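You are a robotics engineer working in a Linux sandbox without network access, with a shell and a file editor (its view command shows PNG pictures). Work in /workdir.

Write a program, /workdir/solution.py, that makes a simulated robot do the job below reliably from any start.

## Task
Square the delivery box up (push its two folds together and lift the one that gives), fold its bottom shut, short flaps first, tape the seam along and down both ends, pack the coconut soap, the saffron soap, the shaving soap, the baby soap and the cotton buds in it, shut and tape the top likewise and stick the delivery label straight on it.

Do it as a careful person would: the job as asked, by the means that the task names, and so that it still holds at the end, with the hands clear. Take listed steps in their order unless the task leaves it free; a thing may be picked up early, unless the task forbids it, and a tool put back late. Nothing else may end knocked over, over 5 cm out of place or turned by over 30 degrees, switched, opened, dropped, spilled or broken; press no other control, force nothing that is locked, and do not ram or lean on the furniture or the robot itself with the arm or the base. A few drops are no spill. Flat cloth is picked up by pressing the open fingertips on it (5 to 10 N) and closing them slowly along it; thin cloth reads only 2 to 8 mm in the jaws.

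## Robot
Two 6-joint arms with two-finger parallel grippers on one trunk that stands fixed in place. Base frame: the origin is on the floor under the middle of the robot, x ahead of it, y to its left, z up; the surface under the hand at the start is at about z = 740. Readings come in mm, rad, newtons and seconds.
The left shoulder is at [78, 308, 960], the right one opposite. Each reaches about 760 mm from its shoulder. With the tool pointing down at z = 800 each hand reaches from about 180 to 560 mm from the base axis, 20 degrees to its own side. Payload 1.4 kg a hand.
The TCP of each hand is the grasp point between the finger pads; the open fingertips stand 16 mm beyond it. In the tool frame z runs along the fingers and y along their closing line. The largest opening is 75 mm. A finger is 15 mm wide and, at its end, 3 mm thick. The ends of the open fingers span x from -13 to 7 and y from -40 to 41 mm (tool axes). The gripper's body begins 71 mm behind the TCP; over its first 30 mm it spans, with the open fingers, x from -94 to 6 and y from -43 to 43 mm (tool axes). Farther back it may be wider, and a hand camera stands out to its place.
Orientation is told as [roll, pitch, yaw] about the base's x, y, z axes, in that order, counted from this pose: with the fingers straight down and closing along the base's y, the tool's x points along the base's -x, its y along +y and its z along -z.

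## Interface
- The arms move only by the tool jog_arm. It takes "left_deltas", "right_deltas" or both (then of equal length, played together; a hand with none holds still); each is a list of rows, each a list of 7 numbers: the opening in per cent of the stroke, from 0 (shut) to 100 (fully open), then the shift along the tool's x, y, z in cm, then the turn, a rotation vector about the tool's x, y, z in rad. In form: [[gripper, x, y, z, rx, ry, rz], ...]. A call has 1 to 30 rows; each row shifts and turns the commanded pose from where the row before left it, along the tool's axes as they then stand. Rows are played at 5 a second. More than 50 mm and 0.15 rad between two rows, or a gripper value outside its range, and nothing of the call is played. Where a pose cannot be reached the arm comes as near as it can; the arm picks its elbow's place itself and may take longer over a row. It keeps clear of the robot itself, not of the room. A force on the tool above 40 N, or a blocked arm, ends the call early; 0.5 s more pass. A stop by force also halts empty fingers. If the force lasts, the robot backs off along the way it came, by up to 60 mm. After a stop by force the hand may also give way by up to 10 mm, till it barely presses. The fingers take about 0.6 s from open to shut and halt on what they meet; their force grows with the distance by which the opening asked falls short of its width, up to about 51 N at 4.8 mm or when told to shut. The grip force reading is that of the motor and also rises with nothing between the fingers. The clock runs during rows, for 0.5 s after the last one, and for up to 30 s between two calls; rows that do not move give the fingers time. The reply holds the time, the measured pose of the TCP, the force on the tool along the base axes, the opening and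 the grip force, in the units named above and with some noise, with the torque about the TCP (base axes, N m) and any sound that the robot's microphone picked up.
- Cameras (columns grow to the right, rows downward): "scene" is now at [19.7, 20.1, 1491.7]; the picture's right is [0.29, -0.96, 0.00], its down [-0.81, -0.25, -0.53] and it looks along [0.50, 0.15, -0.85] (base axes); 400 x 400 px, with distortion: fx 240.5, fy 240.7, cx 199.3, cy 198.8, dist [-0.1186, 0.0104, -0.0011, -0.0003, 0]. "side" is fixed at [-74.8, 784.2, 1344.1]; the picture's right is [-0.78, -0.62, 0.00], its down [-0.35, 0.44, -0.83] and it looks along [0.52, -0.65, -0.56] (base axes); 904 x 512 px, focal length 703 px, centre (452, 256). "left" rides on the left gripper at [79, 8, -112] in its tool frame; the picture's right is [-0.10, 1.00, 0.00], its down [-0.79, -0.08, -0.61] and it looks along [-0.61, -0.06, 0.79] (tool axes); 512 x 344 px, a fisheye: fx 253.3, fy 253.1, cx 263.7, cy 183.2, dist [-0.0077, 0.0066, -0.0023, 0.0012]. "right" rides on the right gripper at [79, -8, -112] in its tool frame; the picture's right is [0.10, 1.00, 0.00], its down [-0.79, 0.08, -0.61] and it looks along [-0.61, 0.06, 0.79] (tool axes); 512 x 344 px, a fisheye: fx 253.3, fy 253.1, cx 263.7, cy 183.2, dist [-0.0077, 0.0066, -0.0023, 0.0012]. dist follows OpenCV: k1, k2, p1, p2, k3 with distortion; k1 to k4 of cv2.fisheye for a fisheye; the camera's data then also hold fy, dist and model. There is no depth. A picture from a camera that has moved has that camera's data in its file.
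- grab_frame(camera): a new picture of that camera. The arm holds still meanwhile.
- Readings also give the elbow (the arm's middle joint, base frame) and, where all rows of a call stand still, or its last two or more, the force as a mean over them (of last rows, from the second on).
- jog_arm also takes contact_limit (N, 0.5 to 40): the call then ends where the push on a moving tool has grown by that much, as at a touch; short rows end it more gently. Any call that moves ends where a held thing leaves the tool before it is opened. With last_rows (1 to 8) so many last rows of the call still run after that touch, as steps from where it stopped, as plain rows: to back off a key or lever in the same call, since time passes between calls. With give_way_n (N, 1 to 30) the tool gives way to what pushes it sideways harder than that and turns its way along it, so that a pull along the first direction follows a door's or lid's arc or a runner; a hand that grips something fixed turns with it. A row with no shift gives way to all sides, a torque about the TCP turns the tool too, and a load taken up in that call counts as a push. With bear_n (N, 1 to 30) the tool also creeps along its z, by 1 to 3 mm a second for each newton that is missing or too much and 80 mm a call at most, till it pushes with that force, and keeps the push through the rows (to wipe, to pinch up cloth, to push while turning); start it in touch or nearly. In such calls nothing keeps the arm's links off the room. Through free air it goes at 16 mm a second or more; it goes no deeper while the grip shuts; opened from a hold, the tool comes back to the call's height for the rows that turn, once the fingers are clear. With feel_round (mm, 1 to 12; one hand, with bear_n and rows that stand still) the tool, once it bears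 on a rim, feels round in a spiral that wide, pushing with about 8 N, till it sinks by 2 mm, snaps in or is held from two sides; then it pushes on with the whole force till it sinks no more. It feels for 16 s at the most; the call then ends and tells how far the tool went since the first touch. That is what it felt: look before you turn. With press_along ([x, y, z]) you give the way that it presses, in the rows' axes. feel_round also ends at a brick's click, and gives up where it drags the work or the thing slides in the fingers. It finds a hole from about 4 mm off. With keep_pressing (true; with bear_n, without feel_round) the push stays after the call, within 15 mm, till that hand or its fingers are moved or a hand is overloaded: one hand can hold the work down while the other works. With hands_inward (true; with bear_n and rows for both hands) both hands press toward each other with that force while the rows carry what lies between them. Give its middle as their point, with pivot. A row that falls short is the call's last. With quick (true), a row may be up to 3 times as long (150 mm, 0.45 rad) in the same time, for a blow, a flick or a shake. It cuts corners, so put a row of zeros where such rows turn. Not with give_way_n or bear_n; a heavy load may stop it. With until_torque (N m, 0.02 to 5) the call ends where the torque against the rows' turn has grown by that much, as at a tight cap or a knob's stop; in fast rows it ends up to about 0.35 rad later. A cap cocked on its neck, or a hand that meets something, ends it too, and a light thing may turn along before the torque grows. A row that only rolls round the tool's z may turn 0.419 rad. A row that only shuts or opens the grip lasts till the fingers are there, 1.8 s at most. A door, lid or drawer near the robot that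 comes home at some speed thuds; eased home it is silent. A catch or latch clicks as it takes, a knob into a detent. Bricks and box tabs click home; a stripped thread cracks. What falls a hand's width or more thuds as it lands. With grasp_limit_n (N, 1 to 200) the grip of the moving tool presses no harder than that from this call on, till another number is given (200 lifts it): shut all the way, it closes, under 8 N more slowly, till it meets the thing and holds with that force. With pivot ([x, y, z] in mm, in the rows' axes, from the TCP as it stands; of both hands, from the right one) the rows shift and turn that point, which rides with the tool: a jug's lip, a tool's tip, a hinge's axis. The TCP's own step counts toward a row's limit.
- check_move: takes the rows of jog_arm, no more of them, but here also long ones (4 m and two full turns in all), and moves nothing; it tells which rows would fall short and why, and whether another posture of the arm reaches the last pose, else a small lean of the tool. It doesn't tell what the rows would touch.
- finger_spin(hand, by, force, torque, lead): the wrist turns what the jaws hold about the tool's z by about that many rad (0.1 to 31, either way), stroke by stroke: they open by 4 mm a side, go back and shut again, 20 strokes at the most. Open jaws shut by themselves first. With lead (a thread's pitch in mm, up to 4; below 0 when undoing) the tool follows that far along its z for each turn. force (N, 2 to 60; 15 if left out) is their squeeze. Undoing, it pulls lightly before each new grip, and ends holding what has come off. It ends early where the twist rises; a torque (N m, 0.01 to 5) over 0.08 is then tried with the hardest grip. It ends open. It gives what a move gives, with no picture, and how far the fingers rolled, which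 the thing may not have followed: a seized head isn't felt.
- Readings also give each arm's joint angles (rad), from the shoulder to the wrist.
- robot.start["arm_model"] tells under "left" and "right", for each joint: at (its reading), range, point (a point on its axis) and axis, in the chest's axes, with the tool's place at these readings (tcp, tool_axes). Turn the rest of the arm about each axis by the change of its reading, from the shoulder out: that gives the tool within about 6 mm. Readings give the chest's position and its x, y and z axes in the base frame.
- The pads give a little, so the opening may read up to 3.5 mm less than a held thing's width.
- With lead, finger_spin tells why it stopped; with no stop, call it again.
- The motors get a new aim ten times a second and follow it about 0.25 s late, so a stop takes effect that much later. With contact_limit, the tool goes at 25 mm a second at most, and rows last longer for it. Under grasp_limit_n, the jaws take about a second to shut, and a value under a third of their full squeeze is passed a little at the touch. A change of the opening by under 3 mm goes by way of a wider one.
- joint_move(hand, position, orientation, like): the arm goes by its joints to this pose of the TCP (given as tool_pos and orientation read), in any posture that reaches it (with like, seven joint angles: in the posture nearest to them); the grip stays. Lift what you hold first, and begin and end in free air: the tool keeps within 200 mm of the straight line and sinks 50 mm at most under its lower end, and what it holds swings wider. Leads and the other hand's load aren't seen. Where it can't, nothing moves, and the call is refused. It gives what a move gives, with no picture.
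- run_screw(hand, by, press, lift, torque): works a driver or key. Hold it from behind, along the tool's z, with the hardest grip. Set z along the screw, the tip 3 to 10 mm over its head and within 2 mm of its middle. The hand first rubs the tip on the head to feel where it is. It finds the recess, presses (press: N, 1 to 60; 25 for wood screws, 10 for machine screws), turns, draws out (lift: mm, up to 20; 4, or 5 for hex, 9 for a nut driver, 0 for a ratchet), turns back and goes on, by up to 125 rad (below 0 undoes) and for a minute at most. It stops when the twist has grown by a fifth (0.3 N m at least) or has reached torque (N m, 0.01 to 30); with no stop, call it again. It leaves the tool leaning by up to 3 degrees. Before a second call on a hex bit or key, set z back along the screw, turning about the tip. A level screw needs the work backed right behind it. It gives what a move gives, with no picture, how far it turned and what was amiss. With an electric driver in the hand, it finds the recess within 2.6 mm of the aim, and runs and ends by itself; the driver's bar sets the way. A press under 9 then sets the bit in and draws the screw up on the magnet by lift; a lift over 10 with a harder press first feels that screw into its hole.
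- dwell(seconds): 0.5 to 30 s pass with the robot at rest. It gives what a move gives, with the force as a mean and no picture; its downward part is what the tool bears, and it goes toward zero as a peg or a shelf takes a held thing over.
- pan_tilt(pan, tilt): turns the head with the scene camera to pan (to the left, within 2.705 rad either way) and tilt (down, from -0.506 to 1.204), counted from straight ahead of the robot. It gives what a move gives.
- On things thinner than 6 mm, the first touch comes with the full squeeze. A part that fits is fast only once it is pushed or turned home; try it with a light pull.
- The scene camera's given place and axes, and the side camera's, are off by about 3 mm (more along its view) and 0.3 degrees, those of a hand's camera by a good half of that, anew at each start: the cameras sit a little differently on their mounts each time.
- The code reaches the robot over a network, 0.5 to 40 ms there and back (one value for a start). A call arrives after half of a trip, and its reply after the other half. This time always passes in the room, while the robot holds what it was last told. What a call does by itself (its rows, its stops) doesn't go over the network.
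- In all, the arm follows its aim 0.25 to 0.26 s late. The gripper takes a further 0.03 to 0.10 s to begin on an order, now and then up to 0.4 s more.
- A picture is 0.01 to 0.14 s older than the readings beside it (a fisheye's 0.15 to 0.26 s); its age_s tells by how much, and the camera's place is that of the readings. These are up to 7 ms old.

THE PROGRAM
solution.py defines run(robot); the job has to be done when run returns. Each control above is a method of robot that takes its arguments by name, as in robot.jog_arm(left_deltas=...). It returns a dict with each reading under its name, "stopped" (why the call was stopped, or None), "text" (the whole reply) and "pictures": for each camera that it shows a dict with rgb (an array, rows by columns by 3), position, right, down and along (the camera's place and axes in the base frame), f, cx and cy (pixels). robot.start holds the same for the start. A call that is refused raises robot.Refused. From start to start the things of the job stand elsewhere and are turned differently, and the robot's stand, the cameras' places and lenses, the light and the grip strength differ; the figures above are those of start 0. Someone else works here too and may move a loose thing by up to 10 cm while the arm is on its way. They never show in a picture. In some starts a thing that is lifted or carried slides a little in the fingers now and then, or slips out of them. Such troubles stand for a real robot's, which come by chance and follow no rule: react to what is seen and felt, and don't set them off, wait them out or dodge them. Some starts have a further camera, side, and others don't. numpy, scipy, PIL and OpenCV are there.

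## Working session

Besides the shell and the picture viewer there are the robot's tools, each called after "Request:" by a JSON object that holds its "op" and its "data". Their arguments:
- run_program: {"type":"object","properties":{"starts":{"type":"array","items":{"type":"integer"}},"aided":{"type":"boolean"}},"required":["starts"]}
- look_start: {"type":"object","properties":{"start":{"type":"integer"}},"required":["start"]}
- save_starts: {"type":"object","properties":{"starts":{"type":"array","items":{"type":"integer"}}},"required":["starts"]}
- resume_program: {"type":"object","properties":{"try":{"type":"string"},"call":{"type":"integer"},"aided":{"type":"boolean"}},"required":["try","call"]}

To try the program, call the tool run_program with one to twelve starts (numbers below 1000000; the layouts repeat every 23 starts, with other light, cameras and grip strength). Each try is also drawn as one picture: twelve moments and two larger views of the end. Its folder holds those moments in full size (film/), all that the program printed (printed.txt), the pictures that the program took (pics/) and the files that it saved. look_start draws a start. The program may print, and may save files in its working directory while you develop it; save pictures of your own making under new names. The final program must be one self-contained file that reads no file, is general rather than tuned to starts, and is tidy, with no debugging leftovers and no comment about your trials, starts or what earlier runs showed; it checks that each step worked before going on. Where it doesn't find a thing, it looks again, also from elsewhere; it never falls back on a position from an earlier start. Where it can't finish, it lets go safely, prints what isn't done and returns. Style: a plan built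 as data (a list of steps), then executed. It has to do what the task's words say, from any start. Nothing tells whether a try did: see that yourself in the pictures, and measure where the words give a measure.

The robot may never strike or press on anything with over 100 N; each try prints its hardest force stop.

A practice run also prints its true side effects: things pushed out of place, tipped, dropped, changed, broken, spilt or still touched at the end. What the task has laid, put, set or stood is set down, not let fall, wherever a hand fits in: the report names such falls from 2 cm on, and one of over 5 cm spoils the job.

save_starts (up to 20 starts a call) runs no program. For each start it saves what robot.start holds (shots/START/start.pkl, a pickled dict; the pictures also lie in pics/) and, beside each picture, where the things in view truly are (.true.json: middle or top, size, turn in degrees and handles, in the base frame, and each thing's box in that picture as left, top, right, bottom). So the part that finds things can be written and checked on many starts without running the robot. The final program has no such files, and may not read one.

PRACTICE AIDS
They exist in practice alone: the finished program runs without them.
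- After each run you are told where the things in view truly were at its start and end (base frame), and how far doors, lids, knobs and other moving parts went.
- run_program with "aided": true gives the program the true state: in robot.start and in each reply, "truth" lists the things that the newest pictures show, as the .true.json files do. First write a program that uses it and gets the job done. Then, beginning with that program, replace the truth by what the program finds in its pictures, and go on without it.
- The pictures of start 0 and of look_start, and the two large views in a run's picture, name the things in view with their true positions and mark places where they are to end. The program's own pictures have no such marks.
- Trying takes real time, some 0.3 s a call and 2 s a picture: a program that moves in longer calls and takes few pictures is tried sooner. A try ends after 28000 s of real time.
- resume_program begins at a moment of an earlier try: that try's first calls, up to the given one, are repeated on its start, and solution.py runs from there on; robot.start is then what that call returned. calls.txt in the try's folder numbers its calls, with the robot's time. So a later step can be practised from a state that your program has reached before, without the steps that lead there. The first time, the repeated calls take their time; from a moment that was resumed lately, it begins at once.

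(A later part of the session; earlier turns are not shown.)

```bash
cd /workdir; cat src/g_job.py
```

```text
from f_things import *

# ----------------------------------------------------------------------------------------------
# Keeping track of the scene
# ----------------------------------------------------------------------------------------------

PARKED = {hand: pose((230, 520 * s, 1030), aimed(0.9 * s, 0.5)) for hand, s in SIDE.items()}
HEAD_TURNS = ((0.25, 1.05), (0.0, 0.95), (0.55, 0.95), (-0.35, 0.95))
CORNERS = np.array([(a, b, c) for a in (-1, 1) for b in (-1, 1) for c in (-1, 1)], float)
SURE = 0.55


def corners(blocks):
    return np.vstack([apply(T, CORNERS * half) for T, half in blocks])


class Box:
    """The delivery box: its middle's pose, the angle in its folds, and how far each flap is folded."""

    def __init__(self, T, corner, flaps=None):
        self.corner, self.flaps = corner, flaps or dict.fromkeys(FLAPS, 0.0)
        self.parts = carton(T, corner, self.flaps)
        lift = Z * (TABLE - corners(self.parts.values())[:, 2].min())
        self.pose = shifted(T, lift)
        self.parts = {name: (shifted(middle, lift), half) for name, (middle, half) in self.parts.items()}
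        self.blocks = list(self.parts.values())
        self.upper_end = round(T[2, 2])

    def changed(self, motion=HERE, corner=None, flaps=()):
        return Box(motion @ self.pose, self.corner if corner is None else corner, {**self.flaps, **dict(flaps)})

    def frame(self, toward=0.0):
        """A level frame at the middle, its x along the seam (of a lying box, along its axis) and near that heading."""
        yaw = heading(self.pose[:3, 0 if self.upper_end else 2])
        return pose(self.pose[:3, 3], rot(Z, toward + wrap(yaw - toward, math.pi)))

    def flap_at(self, hinge):
        frames = wall_frames(self.corner)
        return max(WALLS, key=lambda wall: (self.pose @ frames[wall])[:3, 1] @ hinge[:3, 0]), self.upper_end


def viewpoint(hand, target, azimuth, elevation, distance, roll):
    """The tool pose whose camera shows the target above the fingers."""
    away = level(azimuth * DEG) * math.cos(elevation * DEG) + Z * math.sin(elevation * DEG)
    camera = pose(target + away * distance, tool_axes(-away, -Z) @ rot(Z, roll * DEG) @ rot(X, -16 * DEG))
    return camera @ inv(CAMERA_MOUNT[hand])


class Job(Rig):
    """The robot with what it knows of the scene."""

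    def __init__(self, robot):
        super().__init__(robot)
        self.kinds, self.places, self.bench_colours = dict(KINDS), {}, {}
        self.box = None
        self.stations, self.packed, self.held = {}, {}, {}
        self.spare_map = self.gun_home = None
        self.rips = self.failures = 0

    def call(self, control, **arguments):
        reply = super().call(control, **arguments)
        for line in reply["text"].splitlines():
            if line.startswith("heard"):
                self.rips = self.rips * ("snap" not in line) + line.split("snap")[-1].count("rip")
        return reply

    def spare(self, points):
        """How far the points lie outside the part of the bench that the work needs."""
        return on_floor(self.spare_map, points)

    def above(self, hand, T, distance, way=None):
        """A pose so far back along the fingers, or the given way, or as near to that as the arm reaches."""
        way = -T[:3, 2] if way is None else way
        inward = unit((arm_base(hand) - T[:3, 3]) * (1, 1, 0))
        poses = [shifted(T, distance * (way + pull * inward)) for pull in (0, 0.15, -0.15, 0.3, -0.3, 0.5)]
        return max(poses, key=lambda T: min(0.04, self.arms[hand].posture_for(T)[1]))

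    def eased(self, hand, T):
        """The pose, with the fingers swung away from the shoulder as far as the wrist needs it."""
        across = unit(np.cross(T[:3, 3] - arm_base(hand), Z))
        poses = [turn_about(T[:3, 3], across, swing * DEG) @ T for swing in range(0, 31, 3)]
        return max(poses, key=lambda T: min(0.1, self.arms[hand].posture_for(T)[1]))

    def look(self, *cameras):
        if set(cameras) & set(SIDE):
            self.wait(0.8)
        views = []
        for camera in cameras:
            picture = self.call("grab_frame", camera=camera)["pictures"][camera]
            views.append(Sight(picture, self, camera, self.bench_colours.get(camera)))
            self.bench_colours.setdefault(camera, views[-1].bench)
        return views

    def put(self, name, T):
        self.places[name], self.things[name] = T, placed(T, self.kinds[name].solid)

    def put_box(self, box):
        self.box, self.things["box"] = box, box.blocks
        for name, T in self.packed.items():
            self.things[name] = placed(box.pose @ T, self.kinds[name].solid)

    def beside(self, hand):
        other = self.other(hand)
        return other.body(other.posture())

    def make_way(self, hand, poses):
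        """Parks the other arm if it stands near where the hand is going."""
        arm = self.arms[hand]
        (centres, radii), (others, sizes) = arm.body(np.array([arm.posture_for(T)[0] for T in poses])), self.beside(hand)
        if (cdist(centres.reshape(-1, 3), others[0]) - np.tile(radii, len(poses))[:, None] - sizes).min() < 40:
            self.travel(**{self.other(hand).hand: PARKED[self.other(hand).hand]})

    def view_of(self, hand, target, azimuths, elevations, distances):
        """A comfortable pose from which the hand's camera has a free view of the target."""
        blocks, beside = self.blocks(), self.beside(hand)

        def score(values, floor):
            T = viewpoint(hand, target, *values)
            return min(30, self.ease(hand, [T], blocks, STROKE, beside, floor)) - abs(values[3]) / 30

        low, high = np.transpose([azimuths, elevations, distances, (-110, 110)])
        ease, values = best_choice(score, low, high, [(low + high) / 2], tries=250, enough=28)
        if ease < 5:
            raise Trouble(f"the {hand} camera has no place to look from")
        return viewpoint(hand, target, *values)

    def stand_back(self, *hands):
        """Draws the hands back to either side of the box, their cameras toward it."""
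        target = self.box.pose[:3, 3] + Z * 10
        self.travel(**{hand: self.view_of(hand, target, sorted(SIDE[hand] * vec(65, 135)), (32, 56), (370, 450))
                       for hand in hands})

    def watch_box(self, *hands):
        self.stand_back(*hands or SIDE)
        return self.look("scene", *hands or SIDE)

    def see_box(self, views=None, loose=(), rigid=False):
        """Brings the box's pose, its corner and the loose flaps up to date; returns how far it was off."""
        views, box, screens = views or self.watch_box(), self.box, self.blocks(["box"])

        def shaped(values):
            motion = pose((*values[:2], 0)) @ turn_about(box.pose[:3, 3], Z, values[2])
            return box.changed(motion, max(FLAT, values[3]), zip(loose, values[4:]))

        def shape(values):
            return shaped(values).blocks

        def fitted(values):
            values, share = settle(views, shape, values, spread, "card", screens, (9, 5, 3, 2))
            for index, flap in [*enumerate(loose, 4)] * 2:
                others = [part for name, part in shaped(values).parts.items() if name != flap]
                trials = [np.r_[values[:index], fold * DEG, values[index + 1:]] for fold in range(-9, 90, 3)]
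                values = max(trials, key=lambda trial: rim_share(views, shaped(trial).parts[flap], others)
                             - 0.12 * math.tanh(3 * abs(trial[index] - expected[index])))
            if loose:
                values, share = settle(views, shape, values, spread, "card", screens, (5, 2))
            return (share + contrast(views, shape(values), "card", screens)[0]) / 2, values

        expected = np.r_[0, 0, 0, box.corner, [box.flaps[flap] for flap in loose]]
        spread = np.r_[15, 15, 0.2, 1e-4 if rigid else 0.2, np.full(len(loose), 0.01)]
        score, values = fitted(expected)
        for within, yaws, skews in ((36, 12, 12), (132, 48, 36)):
            if score < 0.7:
                seeds = [np.r_[0, 0, yaw * DEG, box.corner + skew * DEG, expected[4:]] for yaw in range(-yaws, yaws + 1, 12)
                         for skew in ([0] if rigid else range(-skews, 13, 12))]
                found = fitted(search(views, shape, seeds, "card", screens, within, 12)[1])
                score, values = max((score, values), found, key=merit)
        self.note("box", score, values)
        if score < SURE:
            raise Trouble("the box does not look as it should")
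        self.put_box(shaped(values))
        return np.linalg.norm(values[:3] * (1, 1, 100))

    def note(self, *words):
        pass

    def free_bench(self, name):
        """Where on the bench a thing may be: beside the other known things, and not far from the box."""
        others = self.blocks([name, "table"])
        return ((self.ground.inside(FLOOR) > 0) & (block_distance(others, FLOOR + 25 * Z) > 0)
                & (np.abs(FLOOR[..., 1] - self.box.pose[1, 3]) < 560))

    def locate(self, name, views, kinds=None):
        """Finds a thing in the views; where they leave doubt, looks again from elsewhere."""
        screens, where = self.blocks([name]), self.free_bench(name)
        middle = self.box.pose[:3, 3] * (1, 1, 0) + Z * (TABLE + 25)
        spots = [middle + (x, y, 0) for y in (250, -230, 0) for x in (120, -80)]
        for attempt in range(2 * len(spots) + 1):
            results = [(*kind.find(views, screens, where), kind) for kind in kinds or [self.kinds[name]]]
            T, score, kind = max(results, key=lambda result: result[1])
            self.note(name, score, T)
            if score > SURE + 0.05 and len(nearest_views(views, apply(T, kind.patch), screens)) > 1:
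                self.kinds[name] = kind
                return self.put(name, T)
            target = apply(T, kind.patch) if attempt % 2 == 0 and score > 0.3 else spots[attempt // 2 % len(spots)]
            hand = "left" if target[1] > 0 else "right"
            bearing = heading(arm_base(hand) - target) / DEG
            try:
                self.travel(**{hand: self.view_of(hand, target, (bearing - 100, bearing + 100), (50, 88), (260, 400))})
                views = views + self.look(hand)
            except Trouble:
                continue
        raise Trouble(f"the {name} is nowhere to be seen")


def varied_views(job, hand, target, count):
    """Poses that show the target, as unlike in posture as can be."""
    arm, blocks, beside, pool = job.arms[hand], job.blocks(), job.beside(hand), []
    for _ in range(8000):
        T = viewpoint(hand, target, *job.random.uniform((0, 40, 290, -180), (360, 88, 420, 180)))
        if len(pool) < 25 * count and job.ease(hand, [T], blocks, STROKE, beside, 15) > 15 and T[2, 3] > TABLE + 130:
            pool.append(arm.posture_for(T)[0])
    if len(pool) < count:
        raise Trouble(f"the {hand} camera has no place to look from")
    pool = np.array(pool)
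    chosen = [pool[np.abs(pool - pool.mean(0)).sum(1).argmin()]]
    while len(chosen) < count:
        chosen.append(pool[cdist(pool, chosen).min(1).argmax()])
    return [arm.pose_for(posture) for posture in sorted(chosen, key=lambda posture: posture[5])]


def find_flat_box(job):
    for pan, tilt in HEAD_TURNS:
        job.call("pan_tilt", pan=pan, tilt=tilt)
        views = job.look("scene")
        T, score = KINDS["box"].find(views, count=3)
        if score > SURE:
            job.put_box(Box(T @ LYING, FLAT))
            return views
    raise Trouble("the flat box is nowhere to be seen")


def map_bench(job, views):
    job.ground = Ground(views)
    job.things["room"] = job.ground.beyond
    if "board" not in job.things:
        T, score = KINDS["board"].find(views[:1], job.box.blocks, job.free_bench("board"), 2)
        if score > SURE:
            job.put("board", T)
    known = job.blocks(["table", "trunk", "room"])
    job.ground.map_clutter(views, known)
    job.ground.map_litter(views[0], known)


def survey(job):
    """Finds the box, learns each arm's errors from views of it, and finds the other things."""
    job.travel(**PARKED)
    views = find_flat_box(job)
    map_bench(job, views)
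    for hand, arm in job.arms.items():
        own = []
        for T in varied_views(job, hand, job.box.pose[:3, 3], 8):
            job.travel(**{hand: T})
            own += job.look(hand)
        job.travel(**{hand: PARKED[hand]})
        if job.see_box(job.look("scene"), rigid=True) > 4:
            raise Trouble("the box moved while it was looked at")
        share = calibrate(arm, own, job.box.blocks)
        arm.aim = Aim(arm.tool())
        job.note(hand, share, arm.zeros / DEG)
        if share < SURE:
            raise Trouble(f"the {hand} camera's views do not agree")
        views += own
    map_bench(job, views)
    for name in ("feeder", "gun", *GOODS):
        job.locate(name, views)
    job.gun_home = job.places["gun"]
    map_bench(job, views)
```

```bash
cd /workdir; cat src/j_tape.py
```

```text
from i_goods import *

# ----------------------------------------------------------------------------------------------
# Taping
# ----------------------------------------------------------------------------------------------

GUN_GRASP = GUN_LYING @ pose((-48, -17.5, -5), tool_axes(-Z, -Y))
GUN_WEIGHT, GUN_CENTRE, GUN_SAG = 3.9, vec(33, 3, 27), vec(0, 0, 5.5)
ROLLER, ROLLER_RADIUS = vec(141, -50, 29), 12.5
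END, LID = LENGTH / 2 + CARD, HALF_HEIGHT["front"] + CARD / 2
FAR, TOP_FACE, NEAR = X, Z, -X
WALL_HIGH, WALL_LOW = 38.0, 6.0
SEAM_SPOTS = np.linspace(95, -94, 12)
TAPE_PER_RIP, ROLLER_PRESS, FLAP_PRESS = 17.0, 5.5, 14.0
FLANK = vec(7, 0, -8)


def rolling(F, grasp, face, place, press=0.0, out=0.0):
    """The aim that has the gun's roller on a face of the box, at a height on a wall or an x on the top."""
    spot = vec(place, 0, LID) if face is TOP_FACE else face * END + Z * place
    pitch = (np.interp(place, (20, 75), (86, 74)) if face is FAR else np.interp(spot[0], (-END, 15, END), (47, 86, 72))) * DEG
    gun = F @ pose(spot + GUN_SAG + face * (ROLLER_RADIUS + out), rot(Y, pitch) @ np.column_stack([X, Z, -Y])) @ pose(-ROLLER)
    return Aim(gun @ grasp, -press * F[:3, :3] @ face, apply(inv(grasp), ROLLER))


def leaning(place, grasp, lean, loose):
    """The tool's pose when it leans about the handle, by `loose` against the gun and by the rest with it."""
    edge = vec(0, -math.copysign(63, lean), 0)
    return place @ turn_about(edge, X, lean - loose) @ grasp @ pose(R=rot(X, loose))


def gun_lean(job, place, grasp, blocks):
    """How far the hand has to lean about the handle to reach the gun there."""
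    def score(lean):
        T = leaning(place, grasp, lean, lean)
        poses = [T, T @ pose((0, 0, -45)), leaning(place, grasp, lean, lean / 2), leaning(place, grasp, lean, 0)]
        return min(5, job.ease("right", poses, blocks, 40)) - 5 * abs(lean)

    return max(np.arange(-20, 62, 2) * DEG, key=score)


def take_gun(job):
    """Grips the gun's handle; the gun comes round square to the jaws as they shut."""
    def choose():
        return "right", GUN_GRASP @ pose(R=rot(X, gun_lean(job, job.places["gun"], GUN_GRASP, job.blocks(["gun"])))), 48

    if "right" in job.held:
        return
    arm, left_at = job.arms["right"], job.places.get("gun")
    reach_for(job, "gun", choose)
    if left_at is not None and apart(left_at, job.places["gun"])[0] > 20:
        job.gun_home = job.places["gun"]
    job.note("gun lean", gun_lean(job, job.places["gun"], GUN_GRASP, job.blocks(["gun"])) / DEG)
    job.grip(right=0)
    if not 18 < arm.gap < 40:
        raise Trouble("the fingers missed the tape gun's handle")
    hold(job, "right", "gun", GUN_GRASP, GUN_WEIGHT, GUN_CENTRE)
    job.follow(right=[job.above("right", arm.aim.pose, rise, Z) for rise in (15, 100)])
    job.note("gun gap", arm.gap)


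def lay_gun_down(job):
    """Stands the gun on its edge, and lets it roll flat between the loosening jaws."""
    arm, grasp = job.arms["right"], job.held["right"][1]
    balls, arm.carried = arm.carried, None
    lean = gun_lean(job, job.gun_home, grasp, job.blocks())
    arm.carried = balls
    on_edge = leaning(job.gun_home, grasp, lean, 0)
    job.travel(right=job.above("right", on_edge, 90, Z))
    job.arrive(right=shifted(on_edge, 3 * Z))
    arm.carry()
    job.follow(right=on_edge)
    del job.held["right"]
    for loose in np.linspace(0, lean, int(abs(lean) / (14 * DEG)) + 1)[1:]:
        job.open_to(right=22 * math.cos(loose) + 26 * abs(math.sin(loose)))
        job.follow(4, right=leaning(job.gun_home, grasp, lean, loose))
    job.grip(right=48)
    job.put("gun", job.gun_home)
    job.follow(right=job.above("right", arm.aim.pose, 90))
    job.grip(right=STROKE)
    still_there(job, "right", "gun")


def put_gun_back(job):
    for _ in range(3):
        if "right" in job.held:
            lay_gun_down(job)
        if "gun" not in job.places:
            look_anew(job, "gun")
        if max(vec(*apart(job.places["gun"], job.gun_home)) / (30, 18 * DEG)) < 1:
            return
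        take_gun(job)
    raise Trouble("the tape gun is not back in its place")


def backing(F, values, out=0.0, force=0.0):
    """The aim that has the shut fingertips high on the near wall; values are the hand's yaw, lean and roll."""
    R = aimed(*values * DEG)
    reach = ((FINGER_BALLS[:2, :3] - TIP) @ R[0] + FINGER_BALLS[:2, 3]).max()
    return tip_at(apply(F, (-END - reach - out, 0, 35)), F[:3, :3] @ R, force * F[:3, 0])


def holding_flaps(F, values, out=0.0, force=0.0):
    """The aim that has a fingertip on each long flap; values are the place along the seam, the yaw and the lean."""
    spot = (values[0], 0, LID + 2.4 * out + 7 * math.sin(values[2] * DEG))
    return tip_at(apply(F, spot), F[:3, :3] @ aimed(*values[1:] * DEG), -force * Z)


def hooking(F, values, out=0.0, force=0.0):
    """The aim that has the shut fingers' flank on the far edge; values are the hand's pitch, tilt and roll."""
    R = F[:3, :3] @ rot(Y, -values[0] * DEG)
    T = pose(apply(F, (END - 2.6, 0, LID - 2.4)) + out * R[:, 0], R @ rot(X, -values[1] * DEG) @ aimed(0, 0, values[2] * DEG))
    return Aim(T @ pose(-FLANK), -R[:, 0] * force / math.cos(values[0] * DEG), FLANK)


def plan_helper(job, gun_aims, family, low, high, gap, force):
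    """The best of a family of aims for the left hand, which keep clear of the right arm with the gun."""
    F, right, blocks = job.box.frame(), job.arms["right"], job.blocks(["box"])
    box = job.box.changed(flaps={(wall, job.box.upper_end): SQUARE for wall in WALLS if family is holding_flaps})
    centres, radii = right.body(np.array([right.posture_for(aim.pose)[0] for aim in gun_aims]))
    beside = centres, np.tile(radii, len(gun_aims))

    def score(values, floor):
        aims = [family(F, values, 0, force), family(F, values, 25)]
        return min(job.ease("left", aims, blocks, gap, beside, floor), 36 + 2 * job.ease("left", aims[:1], box.blocks, gap))

    ease, values = best_choice(score, low, high, tries=200, enough=25)
    job.note("helper", ease, values)
    if ease < 0:
        raise Trouble("the left hand has no room to steady the box")
    job.open_to(left=gap)
    return lambda *arguments: family(F, values, *arguments)


def roll_along(job, F, grasp, face, start, end, steady=None):
    """Rolls the tape on from start to end and lifts the roller; returns how many of the rips due were not heard."""
    def step(place, press, out=0.0):
        job.feel(right=rolling(F, grasp, face, place, press, out), **({"left": steady(0, press)} if steady else {}))
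        return (apply(inv(F) @ arm.tool() @ inv(grasp), ROLLER) - GUN_SAG)[0 if face is TOP_FACE else 2]

    arm, way = job.arms["right"], 1 if face is FAR else -1
    job.rips, due = 0, 1 + round(abs(end - start) / TAPE_PER_RIP)
    for _ in range(3):
        if abs(step(start, 0, 4) - start) < 2:
            break
    step(start, 2)
    beyond = vec(3, 6, 9) if face is FAR else vec(-1, -3)
    for place in [*np.linspace(start, end, int(abs(end - start) / 6) + 2), *(end + beyond)]:
        reached = step(place, ROLLER_PRESS + job.failures)
        job.note("|", f"{reached:.0f}:{job.rips}")
        if job.rips >= due and (end - reached) * way < 10:
            step(reached, ROLLER_PRESS)
            break
    lifted = [shifted(arm.aim.pose, out * F[:3, :3] @ face) for out in (0, 60 if face is TOP_FACE else 16)]
    job.follow(8, right=lifted, **({"left": steady(0)} if steady else {}))
    return max(0, due - job.rips)


def tape_wall(job, F, grasp, face, start, end, steady):
    for _ in range(2):
        job.arrive(right=rolling(F, grasp, face, start, 0, 9), left=steady(0))
        missed = roll_along(job, F, grasp, face, start, end, steady)
        if not missed:
            break
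    job.follow(6, left=steady(25))
    if missed:
        raise Trouble("too little tape came off on the box's end")


def ready_to_tape(job):
    """Takes the gun if need be; returns the box's frame, the usual grasp shifted to where the roller is, and the views."""
    for _ in range(3):
        under_way = "right" in job.held and not job.failures
        take_gun(job)
        F, arm = job.box.frame(), job.arms["right"]
        if apart(arm.aim.pose, rolling(F, GUN_GRASP, TOP_FACE, 0).pose)[1] > 50 * DEG:
            job.travel(right=rolling(F, GUN_GRASP, TOP_FACE, 60, 0, 70))
        views = job.look("scene", *SIDE) if under_way else job.watch_box("left") + job.look("right")
        job.see_box(views[:2], rigid=True)
        grasp = see_hold(job, "right", views)
        if apart(grasp, GUN_GRASP)[1] < 9 * DEG:
            return job.box.frame(), shifted(GUN_GRASP, ROLLER - apply(GUN_GRASP @ inv(grasp), ROLLER)), views[:2]
        put_gun_back(job)
    raise Trouble("the tape gun does not stay straight in the fingers")


def bare_spots(job, views):
    """The spots along the seam that do not show the tape, which is warmer in colour than the card beside it."""
    gun = placed(job.arms["right"].tool() @ inv(job.held["right"][1]), KINDS["gun"].solid)
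    points = apply(job.box.frame(), [[(x, y, LID) for y in (-42, -11, 11, 42)] for x in SEAM_SPOTS])
    votes = np.zeros(len(SEAM_SPOTS))
    for view in views:
        pixels, behind = view.project(points), view.covered([(T, half + 10) for T, half in gun])
        shown = view.usable(pixels) & (sample(behind.astype(np.float32), pixels) < 0.5)
        warmth = sample(cv2.blur(view.tints[..., 0], (3, 3)), pixels)
        if shown[:, ::3].any():
            card = np.median(warmth[:, ::3][shown[:, ::3]])
            votes += (np.tanh((warmth - card - 0.17) / 0.1) * shown)[:, 1:3].sum(1)
    job.note("tape", votes)
    return SEAM_SPOTS[votes <= 0]


def tape_far_end(job):
    """Lays the tape up the far wall, with the left fingertips behind the near wall."""
    F, grasp, _ = ready_to_tape(job)
    gun_aims = [rolling(F, grasp, FAR, z) for z in (WALL_LOW, WALL_HIGH)]
    steady = plan_helper(job, gun_aims, backing, (-70, 30, -90), (10, 75, 90), 0, ROLLER_PRESS)
    job.travel(right=rolling(F, grasp, FAR, WALL_HIGH, 0, 18), left=steady(25))
    tape_wall(job, F, grasp, FAR, WALL_LOW, WALL_HIGH, steady)


def tape_flaps_shut(job):
    """Lays the tape on the seam's far part, while the left hand holds the flaps shut."""
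    F, grasp, _ = ready_to_tape(job)
    gun_aims = [rolling(F, grasp, TOP_FACE, x) for x in (END, 20)]
    steady = plan_helper(job, gun_aims, holding_flaps, (-65, -30, 15), (-45, 0, 45), 56, FLAP_PRESS)
    job.travel(right=rolling(F, grasp, FAR, LID + 10, 0, 16), left=steady(25))
    for out, gap in ((16, 56), (12, 56), (8, 56), (5, 40), (2, 26)):
        job.open_to(left=gap)
        job.feel(left=steady(out), right=rolling(F, grasp, FAR, LID + 22 - out / 2, 0, 12))
    job.feel(left=steady(0, FLAP_PRESS + job.failures))
    job.note("flaps held", -job.arms["left"].shortfall(), job.arms["left"].push(), job.arms["left"].lag())
    job.feel(12, right=rolling(F, grasp, TOP_FACE, SEAM_SPOTS[0] + 3, 0, 9))
    missed = roll_along(job, F, grasp, TOP_FACE, SEAM_SPOTS[0], SEAM_SPOTS[4])
    job.follow(left=[steady(0), steady(25)])
    if missed > 2:
        raise Trouble("too little tape came off on the flaps")
    job.put_box(job.box.changed(flaps={(wall, job.box.upper_end): SQUARE for wall in WALLS}))
    job.stand_back("left")


def tape_seam(job):
    """Rolls the tape on along the seam till none of it is bare."""
    for _ in range(4):
        F, grasp, views = ready_to_tape(job)
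        bare = bare_spots(job, views)
        if not len(bare):
            return
        start = min(bare[0] + 3, SEAM_SPOTS[0])
        job.travel(right=rolling(F, grasp, TOP_FACE, start, 0, 30))
        job.feel(right=rolling(F, grasp, TOP_FACE, start, 0, 14))
        roll_along(job, F, grasp, TOP_FACE, start, bare[-1])
    raise Trouble("the seam still shows bare")


def tape_near_end(job):
    """Lays the tape down the near wall, with the left fingers' flank on the far edge, and tears it off."""
    F, grasp, _ = ready_to_tape(job)
    gun_aims = [job.arms["right"].aim, rolling(F, grasp, NEAR, WALL_HIGH), rolling(F, grasp, NEAR, WALL_LOW)]
    steady = plan_helper(job, gun_aims, hooking, (15, -10, -30), (45, 55, 30), 0, ROLLER_PRESS)
    job.travel(right=rolling(F, grasp, NEAR, LID + 40, 0, 14), left=steady(25))
    job.feel(12, right=rolling(F, grasp, NEAR, LID + 20, 0, 12))
    tape_wall(job, F, grasp, NEAR, WALL_HIGH, WALL_LOW, steady)
    job.stand_back("left")
    job.follow(right=rolling(F, grasp, NEAR, 105, 0, 30))
```

```bash
cd /workdir; cat src/l_plan.py
```

```text
from k_label import *

# ----------------------------------------------------------------------------------------------
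# Choosing where on the bench each part of the job is done
# ----------------------------------------------------------------------------------------------

ON_FLAPS, ON_BOTTOM = Z * (HALF_HEIGHT["front"] + FLAP), Z * LID


def squaring_needs(job, F):
    pitch = squaring_pitch(job, F)
    stages = [at_folds(F, pitch, 0, 0, 0, 0, 8), at_folds(F, pitch, *OPENING[0]), at_folds(F, pitch, *OPENING[-1])]
    return [(hand, aims, SKID_GAPS[hand], None) for hand, aims in both(stages).items()]


def laying_needs(job, F):
    T = shifted(F, Z * (WIDTH / 2 + 10))
    stages = [at_walls(USUAL_HOLD, T, END + out) for out in (0, 20)]
    return [(hand, aims, STROKE, None) for hand, aims in both(stages).items()]


def standing_needs(job, F):
    stages = [at_walls(USUAL_HOLD, shifted(F, ON_FLAPS) @ pose(R=rot(Z, -SQUARE) @ rot(Y, SQUARE)), END + 20)]
    return [(hand, aims, STROKE, None) for hand, aims in both(stages).items()] + folding_needs(F, SHORT, (-22, 117))


def folding_needs(F, sides, folds):
    return [(hand, [on_flap(H, fold) for fold in folds], 50, None) for rise in (ON_FLAPS, ON_BOTTOM)
            for hand, H in facing_hinges(shifted(F, rise), sides).items()]


def taping_needs(job, F):
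    spots = ((FAR, WALL_LOW, 0, 9), (FAR, LID + 20, 0, 10), (NEAR, 105, 0, 30), (NEAR, WALL_LOW, 0, 25))
    aims = [rolling(shifted(F, rise), GUN_GRASP, *spot) for rise in (ON_FLAPS, ON_BOTTOM) for spot in spots]
    needs = [(hand, [under_hinge(H, 22)], 50, None) for hand, H in facing_hinges(shifted(F, ON_BOTTOM), LONG).items()]
    needs.append(("left", [holding_flaps(shifted(F, ON_BOTTOM), vec(-55, -10, 30), 0, FLAP_PRESS)], 30, None))
    return [("right", aims, 24, carried_balls(job, "gun", GUN_GRASP))] + needs + folding_needs(F, LONG, (-22, 90))


def packing_needs(job, F):
    poses = [np.matmul(*in_slot(shifted(F, BOX_FLOOR * Z), size_of(job, name), slot)) for name, slot in SLOTS.items()]
    return [("left", [Aim(shifted(T, rise * Z)) for T in poses for rise in (0, 85)], 40, None)]


# For each station: what the hands need there, half the floor that the box takes (along x and y), how much of that
# may overhang the bench, and the best and the farthest allowed x, y and yaw.
STATIONS = {
    "taping": (taping_needs, (135, 80), 40, (440, 110, 0), (90, 110, 12)),
    "folding": (standing_needs, (125, 125), 55, (400, 80, 90), (110, 130, 10)),
    "packing": (packing_needs, (125, 125), 65, (400, 110, 70), (110, 140, 30)),
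    "laying": (laying_needs, (125, 110), 45, (400, 100, 0), (130, 150, 15)),
    "squaring": (squaring_needs, (122, 171), 35, (400, 100, 0), (170, 170, 25)),
}
ROUND = ("squaring", "laying", "folding", "taping", "packing", "folding")


def floor_taken(F, half, height=250):
    return [block(F, (-half[0], -half[1], 20), (half[0], half[1], height))]


def choose_station(job, name):
    needs, half, overhang, best, span = STATIONS[name]
    solids = job.blocks(["box", "table", *GOODS])
    goods = [lattice(job.things[good], 30) for good in GOODS if good in job.places]
    now, right = job.box.frame(), job.arms["right"]
    lean = gun_lean(job, job.gun_home, GUN_GRASP, job.blocks(["box", "gun", *GOODS]))
    at_gun = right.body(right.posture_for(leaning(job.gun_home, GUN_GRASP, lean, lean))[0], 48)

    def score(values, floor):
        F = flat_pose(values[0], values[1], values[2] * DEG)
        taken = floor_taken(F, half, 150)
        points = lattice(taken, 45)
        cost = np.abs(values - best) @ (0.02, 0.02, 0.1) + sum(block_distance(taken, good).min() < 15 for good in goods)
        if name == "squaring":
            cost += 0.03 * np.linalg.norm((F - now)[:2, 3]) + 5 * apart(F, now)[1]
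        worst = min(16, block_distance(solids, points).min(), job.clutter(points).min(), job.ground.inside(points).min() + overhang + 16)
        if name == "taping":
            worst = min(worst, (block_distance(floor_taken(F, (END, WIDTH / 2), 215), at_gun[0]) - at_gun[1]).min() - 10)
        for hand, aims, gap, carried in needs(job, F) if worst - cost > floor else ():
            if worst - cost > floor:
                job.arms[hand].carry(balls=carried)
                worst = min(worst, job.ease(hand, aims, solids, gap, None, floor + cost, FIXED["table"]))
                job.arms[hand].carry()
        return worst - cost

    seeds = [best, (*now[:2, 3], heading(now[:3, 0]) / DEG)]
    ease, values = best_choice(score, vec(*best) - span, vec(*best) + span, seeds, 250, 15.5)
    job.note("station", name, ease, values)
    job.stations[name] = flat_pose(values[0], values[1], values[2] * DEG)


def plan_stations(job):
    """Chooses the stations, and maps how far each spot of the bench lies from all that they need."""
    low = np.zeros(FLOOR.shape[:2], np.uint8)
    for name, (needs, half, *_) in STATIONS.items():
        choose_station(job, name)
        for hand, aims, gap, carried in needs(job, job.stations[name]):
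            arm = job.arms[hand]
            arm.carry(balls=carried)
            centres, radii = arm.body(np.array([arm.posture_for(aim.pose)[0] for aim in aims]), gap)
            for centre, radius in zip(centres.reshape(-1, 3), np.tile(radii, len(aims))):
                if centre[2] - radius < TABLE + 62:
                    cell = ((centre - FLOOR[0, 0]) / CELL).round().astype(int)
                    cv2.circle(low, (int(cell[1]), int(cell[0])), round(radius / CELL), 1, -1)
            arm.carry()
        low |= block_distance(floor_taken(job.stations[name], half), FLOOR + 30 * Z) < 0
    for first, second in zip(ROUND, ROUND[1:]):
        for centre in np.linspace(job.stations[first][:3, 3], job.stations[second][:3, 3], 5):
            low |= np.linalg.norm(FLOOR - centre, axis=-1) < 130
    job.spare_map = CELL * ndimage.distance_transform_edt(low == 0) - 10


def make_room(job):
    """Moves the packets that stand where the box or the hands will be."""
    for name in GOODS:
        if name not in job.packed and (name not in job.places or job.spare(lattice(job.things[name])).min() < 0):
            move_packet(job, name)


# ----------------------------------------------------------------------------------------------
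# The steps
# ----------------------------------------------------------------------------------------------

def square_box(job):
    for _ in range(3):
        job.see_box()
        if job.box.corner > 72 * DEG:
            return
        if job.box.corner < 10 * DEG:
            slide_flat_box(job, job.stations["squaring"])
        square_up(job, job.stations["laying"])
    raise Trouble("the box does not stay open")


def turn_up(job, end, station):
    """Rolls the box over till that end is up."""
    while job.box.upper_end != end:
        tip_forward(job, job.stations[station])
        job.see_box(rigid=end == TOP)


def fold_short_flaps(job):
    F = bring_box(job, job.stations["folding"])
    fold_flaps(job, facing_hinges(F, SHORT), *((117, 7, 20, 75) if job.packed else (145, 7, 12, 86)))
    if see_flaps(job)[0].min() < 60:
        raise Trouble("a short flap does not stay down")


def tuck_short_flaps(job):
    """Over the goods the short flaps cannot be bent far enough to stay level, so a long flap is laid on them."""
    trap_short_flaps(job, bring_box(job, job.stations["folding"]))
    if see_flaps(job)[1].max() < 22:
        raise Trouble("the long flap does not stay over the short ones")


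def fold_long_flaps(job):
    front_toward = SIDE[label_approach(job)[0]] * Y if job.packed else None
    hinges = facing_hinges(bring_box(job, job.stations["taping"], front_toward), LONG)
    folds = {hand: job.box.flaps[job.box.flap_at(H)] / DEG for hand, H in hinges.items()}
    if abs(folds["left"] - folds["right"]) > 20:
        fold_flaps(job, hinges, 70, 14, 10, 38, backing=max(folds, key=folds.get))
        see_flaps(job)
    fold_flaps(job, facing_hinges(job.box.frame(), LONG), 90, 14, 20, 53)
    if see_flaps(job)[1].min() < 38:
        raise Trouble("a long flap does not stay down")


def stand_clear(job):
    job.travel(**PARKED)


def taping_steps(end):
    return [(f"tape the {end} seam down its far end", tape_far_end),
            (f"tape the {end} flaps shut", tape_flaps_shut),
            (f"tape the {end} seam all along", tape_seam),
            (f"tape the {end} seam down its near end", tape_near_end),
            ("put the tape gun back", put_gun_back)]


PLAN = [
    ("find the things", survey),
    ("choose where to work", plan_stations),
    ("make room", make_room),
    ("square the box up", square_box),
    ("stand the box bottom up", turn_up, BOTTOM, "folding"),
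    ("fold the bottom's short flaps", fold_short_flaps),
    ("fold the bottom's long flaps", fold_long_flaps),
    *taping_steps("bottom"),
    ("turn the box over", turn_up, TOP, "taping"),
    *[(f"pack the {name}", pack, name) for name in SLOTS],
    ("fold the top's short flaps", fold_short_flaps),
    ("tuck the top's short flaps under", tuck_short_flaps),
    ("fold the top's long flaps", fold_long_flaps),
    *taping_steps("top"),
    ("stick the label on", stick_label),
    ("check the label", check_label),
    ("take the hands clear", stand_clear),
]


def let_go(job):
    """Takes the pushes off, opens the fingers that carry nothing, and draws the hands back."""
    for hand, arm in job.arms.items():
        if hand in job.held and job.held[hand][0] != "label" and arm.gap < 10:
            del job.held[hand]
            arm.carry()
    job.follow(**{hand: arm.tool() for hand, arm in job.arms.items()})
    for hand, arm in job.arms.items():
        if hand not in job.held and arm.opening < arm.gap - 0.8:
            job.grip(**{hand: min(STROKE, arm.gap + 14)})
        if job.room(hand, arm.posture(), job.blocks()).min() < 12:
            job.follow(6, **{hand: job.above(hand, arm.aim.pose, 40, Z if hand in job.held else None)})


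def recover(job):
    """After a step has gone wrong: frees the hands, puts a held packet down and looks at the box again."""
    let_go(job)
    for hand, (name, grasp) in list(job.held.items()):
        if name in GOODS:
            put_aside(job, hand, parking_spot(job, hand, name, grasp)[1])
    if job.stations:
        see_flaps(job) if job.box.upper_end else job.see_box()


def attempt(job, step, arguments, tries=4):
    for job.failures in range(tries):
        try:
            if job.failures:
                recover(job)
            return step(job, *arguments)
        except (Trouble, job.robot.Refused) as trouble:
            job.note("TROUBLE", trouble)
            if job.failures == tries - 1:
                raise


def run(robot):
    job = Job(robot)
    for index, (_, step, *arguments) in enumerate(PLAN):
        try:
            attempt(job, step, arguments)
        except (Trouble, robot.Refused) as trouble:
            print(f"Stopped because {trouble}. Not done: {'; '.join(words for words, *_ in PLAN[index:])}.")
            for last in (recover, put_gun_back, stand_clear):
                with contextlib.suppress(Trouble, robot.Refused):
                    last(job)
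            return
```

```bash
cd /workdir; cat src/i_goods.py
```

```text
from h_box import *

# ----------------------------------------------------------------------------------------------
# Picking things up and setting them down
# ----------------------------------------------------------------------------------------------

# Where each packet goes in the box (x, y, yaw, lean about its length), and how it is held (shift, tilt):
# the hand fits in only with its camera toward an end wall and tilted up.
SLOTS = {
    "coconut soap": (50, 31, 0, 7, 3, 2),
    "saffron soap": (50, -31, 0, -8, 4, 4),
    "shaving soap": (-45, -31, 180, 13, -5, 16),
    "baby soap": (52, 0, 0, 0, 8, 8),
    "cotton buds": (-50, 28, 180, -6, 4, 4),
}
BOX_FLOOR = 2 * CARD
PARTING = pose((61, 0, 29), aimed(math.pi, -7 * DEG)) @ pose(-TIP)
HOLD_DOUBT = vec(0.004, 0, 0.004, 0, 0.3, 0)


def size_of(job, name):
    return 2 * job.kinds[name].seen[0][1]


def carried_balls(job, name, grasp):
    """Balls in the tool frame that stand for a held thing; grasp is the tool's pose in the thing's frame."""
    solid = placed(inv(grasp), job.kinds[name].solid)
    points = np.unique(lattice([(T, np.maximum(half - 10, 0)) for T, half in solid], 32).round(), axis=0)
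    return np.c_[points, np.full(len(points), min(13, 3 + min(half.min() for _, half in solid)))]


def hold(job, hand, name, grasp, weight, centre):
    job.arms[hand].carry(weight, apply(inv(grasp), centre), carried_balls(job, name, grasp))
    job.held[hand] = name, grasp
    job.things.pop(name, None)
    job.places.pop(name, None)


def look_anew(job, name):
    """Finds a thing that is not where it was; a packet may have tipped over."""
    job.things.pop(name, None)
    job.places.pop(name, None)
    views, kinds = job.watch_box(), None
    job.travel(**PARKED)
    if name in GOODS:
        colour, (length, width, height) = GOODS[name]
        kinds = [packet(colour, size) for size in ((length, width, height), (length, height, width), (height, width, length))]
    job.locate(name, job.look("scene") + views[1:], kinds)


def still_there(job, hand, name):
    """Looks at a thing from close by, corrects its place, and tells whether it has stayed near that."""
    expected = job.places.pop(name)
    seen, score = job.kinds[name].refine(job.look(hand), expected, job.blocks([name]), (12, 6, 3))
    job.note("close look", name, score, apart(seen, expected))
    if score > 0.38:
        job.put(name, seen)
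    return name in job.places and max(vec(*apart(seen, expected)) / (8, 9 * DEG)) < 1


def reach_for(job, name, choose):
    """Brings the open fingers round a thing, watching it on the way; returns the hand and the rest of the choice."""
    for _ in range(5):
        if name not in job.places:
            look_anew(job, name)
        hand, approach, gap, *rest = choose()
        start = job.above(hand, job.places[name] @ approach, 85)
        job.make_way(hand, [start, job.places[name] @ approach])
        job.open_to(**{hand: STROKE})
        job.travel(**{hand: start})
        for distance in (36, 0):
            if not still_there(job, hand, name):
                break
            job.open_to(**{hand: gap})
            job.arrive(**{hand: job.above(hand, job.places[name] @ approach, distance)})
        else:
            if still_there(job, hand, name):
                return hand, *rest
        job.follow(**{hand: start})
    raise Trouble(f"the {name} is not to be found twice in one place")


def set_down(job, hand, T, gap, rise=45):
    """Lowers the held thing to the pose T unless it meets something, lets go of it and draws the hand up."""
    arm, (name, grasp) = job.arms[hand], job.held[hand]
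    job.arrive(**{hand: job.above(hand, T @ grasp, 60, Z)})
    for height in (36, 18, 5, 3):
        job.feel(8, GENTLE, **{hand: job.above(hand, T @ grasp, height, Z)})
        job.note("|", -arm.shortfall())
        if arm.gap < 10:
            raise Trouble(f"the {name} slipped out of the fingers")
        if arm.shortfall()[2] < -9:
            job.follow(**{hand: job.above(hand, T @ grasp, 60, Z)})
            raise Trouble(f"the {name} met something on its way down")
    arm.carry()
    job.follow(3, **{hand: Aim(T @ grasp, -Z, trim=arm.aim.trim)})
    job.grip(**{hand: gap})
    del job.held[hand]
    job.put(name, flat_pose(*T[:2, 3], heading(T[:3, 0])))
    job.follow(**{hand: job.above(hand, arm.aim.pose, rise, Z)})


def packet_grasp(size, shift, tilt, depth=14.0):
    return pose((shift, 0, size[2] - depth), aimed(math.pi, -tilt * DEG)) @ pose(-TIP)


def packet_approach(size, grasp, about, lean):
    """The grasp from either end, and leaning about the packet's length; the packet comes round as the jaws shut."""
    return pose(R=rot(Z, math.pi * (about > 0))) @ turn_about(grasp[:3, 3] - 8 * Z, X, lean * DEG) @ grasp


def ease_of_picking(job, hand, name, T, floor=-np.inf):
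    gap = min(STROKE, size_of(job, name)[1] + 16)
    return job.ease(hand, [T, T @ pose((0, 0, -45))], job.blocks([name]), gap, floor=floor)


def best_approach(job, hand, name, place, grasp):
    options = [(packet_approach(size_of(job, name), grasp, about, lean), abs(lean))
               for lean in (0, -9, 9, -18, 18) for about in (0, 1)]
    best = -np.inf, None
    for approach, lean in options:
        ease = min(8, ease_of_picking(job, hand, name, place @ approach, best[0])) - lean / 6
        best = max(best, (ease, approach), key=merit)
        if ease == 8:
            break
    return best


def lift_packet(job, hand, name, grasp):
    size, arm = size_of(job, name), job.arms[hand]
    job.grip(**{hand: 0})
    if not -6 < arm.gap - size[1] < 14:
        del job.places[name]
        raise Trouble(f"the fingers missed the {name}")
    hold(job, hand, name, grasp, 0.8, Z * size[2] / 2)
    job.follow(**{hand: job.above(hand, arm.aim.pose, 65, Z)})


def move_packet(job, name):
    """Sets a packet down out of the way, where it is easy to take for packing."""
    def choose():
        size, options = size_of(job, name), []

        def grasps(values):
            grasp = packet_grasp(size, values[3], values[2], min(size[2] - 14, 20 + 0.25 * abs(values[1])))
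            return packet_approach(size, grasp, *values[:2]), grasp

        def score(values, floor):
            ease = ease_of_picking(job, hand, name, job.places[name] @ grasps(values)[0], floor)
            return min(10, 3 * ease) - np.abs(values[1:]) @ (0.1, 0.04, 0.1)

        for hand in SIDE:
            ease, values = best_choice(score, (-1, -42, -50, -12), (1, 42, 20, 12), [(-1, 0, 0, 0), (1, 0, 0, 0)], 300, 9.5)
            if ease > -4:
                worth, spot = parking_spot(job, hand, name, grasps(values)[1])
                options.append((ease + worth, hand, grasps(values)[0], min(STROKE, size[1] + 18 + abs(values[1]) / 2),
                                grasps(values)[1], spot))
                job.note("move", name, hand, ease, values, worth, spot)
        options = [option for option in options if option[-1] is not None]
        if not options:
            raise Trouble(f"the {name} cannot be moved to a free place")
        return max(options, key=merit)[1:]

    hand, grasp, spot = reach_for(job, name, choose)
    lift_packet(job, hand, name, grasp)
    put_aside(job, hand, spot)


def put_aside(job, hand, spot):
    name, grasp = job.held[hand]
    if spot is None:
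        raise Trouble(f"the bench has no free place for the {name}")
    job.travel(**{hand: job.above(hand, spot @ grasp, 65, Z)})
    see_hanging(job, hand, job.look(hand))
    set_down(job, hand, spot, min(STROKE, size_of(job, name)[1] + 16))


def parking_spot(job, hand, name, grasp):
    size, blocks = size_of(job, name), job.blocks([name, "table"])
    low = (TABLE + 12) * Z
    places = np.c_[job.random.uniform((180, -420, -math.pi), (680, 640, math.pi), (9000, 3))]
    rim = lattice([(HERE, size * (0.5, 0.5, 0))], 25)[::2]
    points = rim @ turns(Z, places[:, 2]).transpose(0, 2, 1) + (places * (1, 1, 0))[:, None] + low
    slack = np.min([job.clutter(points) - 14, block_distance(blocks, points) - 20, job.ground.inside(points) - 15,
                    block_distance(blocks, points + 50 * Z) - 20, job.spare(points) - 6, job.ground.litter(points) - 4],
                   axis=(0, 2))
    best = -np.inf, None
    for index in np.flatnonzero(slack > 0)[:500]:
        spot = flat_pose(*places[index])
        worth = -abs(slack[index] - 8) / 15 - apart(spot, job.places.get(name, job.arms[hand].reading))[0] / 150
        worth -= max(0, np.linalg.norm((spot[:3, 3] - arm_base("left"))[:2]) - 500) / 25
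        if worth + 8 > best[0]:
            ease = min(8, ease_of_picking(job, hand, name, spot @ grasp, 3))
            if ease > 3 and worth + ease > best[0]:
                for_box = packet_grasp(size, *SLOTS[name][4:])
                ease = min(ease, max(-20, best_approach(job, "left", name, spot, for_box)[0]))
                best = max(best, (worth + ease, spot), key=merit)
    return best


# ----------------------------------------------------------------------------------------------
# Packing
# ----------------------------------------------------------------------------------------------

def packing_frame(job):
    """A level frame on the middle of the box's floor."""
    F = job.box.frame(heading(job.stations["packing"][:3, 0]))
    return shifted(F, Z * (TABLE + BOX_FLOOR - F[2, 3]))


def in_slot(F, size, slot):
    """The packet's pose in the slot, and the grasp for it."""
    x, y, yaw, lean, shift, tilt = slot
    T = flat_pose(x, y, yaw * DEG, size[1] / 2 * abs(math.sin(lean * DEG))) @ pose(R=rot(X, lean * DEG))
    return F @ T, packet_grasp(size, shift, tilt)


def way_out(job, T):
    """Poses that take the left hand from T straight up out of the box."""
    return [job.eased("left", shifted(T, rise * Z)) for rise in (60, 85, 125, 180)]


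def ease_of_slot(job, name, slot, floor=-np.inf):
    F, size = packing_frame(job), size_of(job, name)
    T, grasp = in_slot(F, size, slot)
    blocks = job.box.blocks + [part for other in job.packed for part in job.things[other]]
    body = lattice(placed(shifted(T, 12 * Z), job.kinds[name].solid), 20)
    to_walls = vec(LENGTH, WIDTH) / 2 - np.abs(apply(inv(F), body)[:, :2])
    worst = min(block_distance(blocks, body).min(), to_walls.min())
    if worst <= floor:
        return worst
    poses = [shifted(T, rise * Z) @ grasp for rise in (0, 14, 60, 85)]
    return min(worst, 2 + job.ease("left", poses, blocks, size[1] + 4, floor=floor))


def note_packed(job, name):
    job.kinds[name] = packet(GOODS[name][0], size_of(job, name), BOX_FLOOR)
    job.packed[name] = inv(job.box.pose) @ job.places.pop(name)


def look_into_box(job):
    job.open_to(left=STROKE)
    job.travel(left=way_out(job, packing_frame(job) @ PARTING)[-1])
    see_packed(job, job.look("scene", *SIDE))


def widen_gap(job, name):
    """Where two packets flank the slot closely, opens the jaws between them, which pushes them to the walls."""
    F = packing_frame(job)
    spots = {other: apply(inv(F), corners(job.things[other])) for other in job.packed}
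    flanks = sorted((spot[:, 1].mean(), other) for other, spot in spots.items() if abs(spot[:, 0].mean() - SLOTS[name][0]) < 30)
    if len(flanks) != 2:
        return
    low, high = spots[flanks[0][1]][:, 1].max(), spots[flanks[1][1]][:, 1].min()
    job.note("gap", low, high)
    if not 8 < high - low < size_of(job, name)[1] + 24:
        return
    T = F @ pose(Y * (low + high) / 2) @ PARTING
    job.open_to(left=0)
    job.travel(left=way_out(job, T)[-1])
    job.follow(left=way_out(job, T)[::-1])
    job.arrive(left=shifted(T, 30 * Z))
    job.feel(most=GENTLE, left=shifted(T, 8 * Z))
    if job.arms["left"].shortfall()[2] > -8:
        T = F @ PARTING
        job.arrive(left=T)
        for gap in range(8, 57, 8):
            job.grip(left=gap)
        job.grip(left=20)
        for y, other in flanks:
            shift = math.copysign(35 + size_of(job, other)[1] / 2, y) - y
            job.packed[other] = inv(job.box.pose) @ shifted(job.box.pose @ job.packed[other], shift * F[:3, 1])
    job.follow(15, left=way_out(job, T))
    look_into_box(job)


def pack(job, name):
    """Sets a packet into its slot, or as near to that as the packets before it allow."""
    def score(slot, floor):
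        ease = ease_of_slot(job, name, slot, floor)
        return min(6, ease, 5 * ease) - np.abs(slot - SLOTS[name]).sum() / 12

    def choose():
        for _ in range(3):
            size = size_of(job, name)
            ease, slot = best_choice(score, (-75, -55, -30, -18, 16 - size[0] / 2, 0), (75, 55, 210, 18, size[0] / 2 - 16, 32),
                                     [SLOTS[name], *SLOTS.values()], 500, 5)
            picking, approach = best_approach(job, "left", name, job.places[name], packet_grasp(size, *slot[4:]))
            job.note("slot", ease, picking, slot)
            if ease_of_slot(job, name, slot) < -3:
                raise Trouble(f"the box has no room for the {name}")
            if picking > 0:
                return "left", approach, min(STROKE, size[1] + 20), slot
            move_packet(job, name)
        raise Trouble(f"the {name} cannot be held so that it goes into the box")

    if name not in job.places and name not in job.packed:
        look_anew(job, name)
    if name in job.places and (np.abs((inv(job.box.pose) @ job.places[name])[:2, 3]) < vec(LENGTH, WIDTH) / 2).all():
        note_packed(job, name)
    bring_box(job, job.stations["packing"])
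    if job.failures:
        look_into_box(job)
    if name in job.packed:
        return
    widen_gap(job, name)
    slot = reach_for(job, name, choose)[1]
    size = size_of(job, name)
    T, grasp = in_slot(packing_frame(job), size, slot)
    lift_packet(job, "left", name, grasp)
    job.travel(left=way_out(job, T @ grasp)[-1])
    views = job.look("scene", *SIDE)
    job.see_box(views, rigid=True)
    T, grasp = in_slot(packing_frame(job), size, slot)[0], see_hanging(job, "left", views[1:])
    job.follow(left=way_out(job, T @ grasp)[::-1])
    set_down(job, "left", T, size[1] + 8, 22)
    note_packed(job, name)
    job.follow(15, left=way_out(job, T @ grasp))
    job.grip(left=STROKE)
    see_packed(job, job.look("scene", *SIDE))


def see_packed(job, views):
    """Finds how the packets now stand in the box."""
    job.see_box(views, rigid=True)
    for name, T in job.packed.items():
        seen, score = job.kinds[name].refine(views, job.box.pose @ T, job.blocks([name]), (9, 5, 3))
        job.note("packed", name, score, apart(seen, job.box.pose @ T), inv(job.box.frame(1.2)) @ seen)
        if score > 0.4:
            job.packed[name] = inv(job.box.pose) @ seen
    job.put_box(job.box)


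def see_hold(job, hand, views):
    """Finds how the held thing has slid and turned between the pads, and returns the grasp as it now is."""
    name, grasp = job.held[hand]
    kind, tool = job.kinds[name], job.arms[hand].tool()
    seats = [view.pose for view in views]

    def slid(values):
        return pose(values[:3], rot(values[3:6], 1)) @ inv(grasp)

    def shape(values):
        return placed(tool @ slid(values), kind.seen)

    def cameras(values):
        return [T if view.camera == hand else shifted(T, values[6:]) for view, T in zip(views, seats)]

    seeds = [vec(x, 0, z, 0, turn * DEG, 0) for turn in range(-21, 22, 7) for x in (-7, 0, 7) for z in (-7, 0, 7)]
    start = max(seeds, key=lambda seed: contrast(views, shape(seed), kind.colour)[0] - np.abs(seed) @ HOLD_DOUBT)
    values, share = settle(views, shape, np.r_[start, 0, 0, 0], vec(3, 0.5, 3, 0.02, 0.08, 0.02, 1, 1, 1), kind.colour,
                           (), (12, 6, 3), cameras)
    job.note("hold", name, share, values[:3], values[3:6] / DEG, values[6:])
    if share > 0.4:
        job.held[hand] = name, inv(slid(values))
    return job.held[hand][1]


def see_hanging(job, hand, views):
    """Shifts the planned grasp so that the held packet's foot comes down where it should, however it has slid."""
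    name, grasp = job.held[hand]
    hanging = corners(placed(grasp @ inv(see_hold(job, hand, views)), job.kinds[name].solid))
    job.held[hand] = name, shifted(grasp, -vec(*hanging.mean(0)[:2], hanging[:, 2].min()))
    return job.held[hand][1]
```

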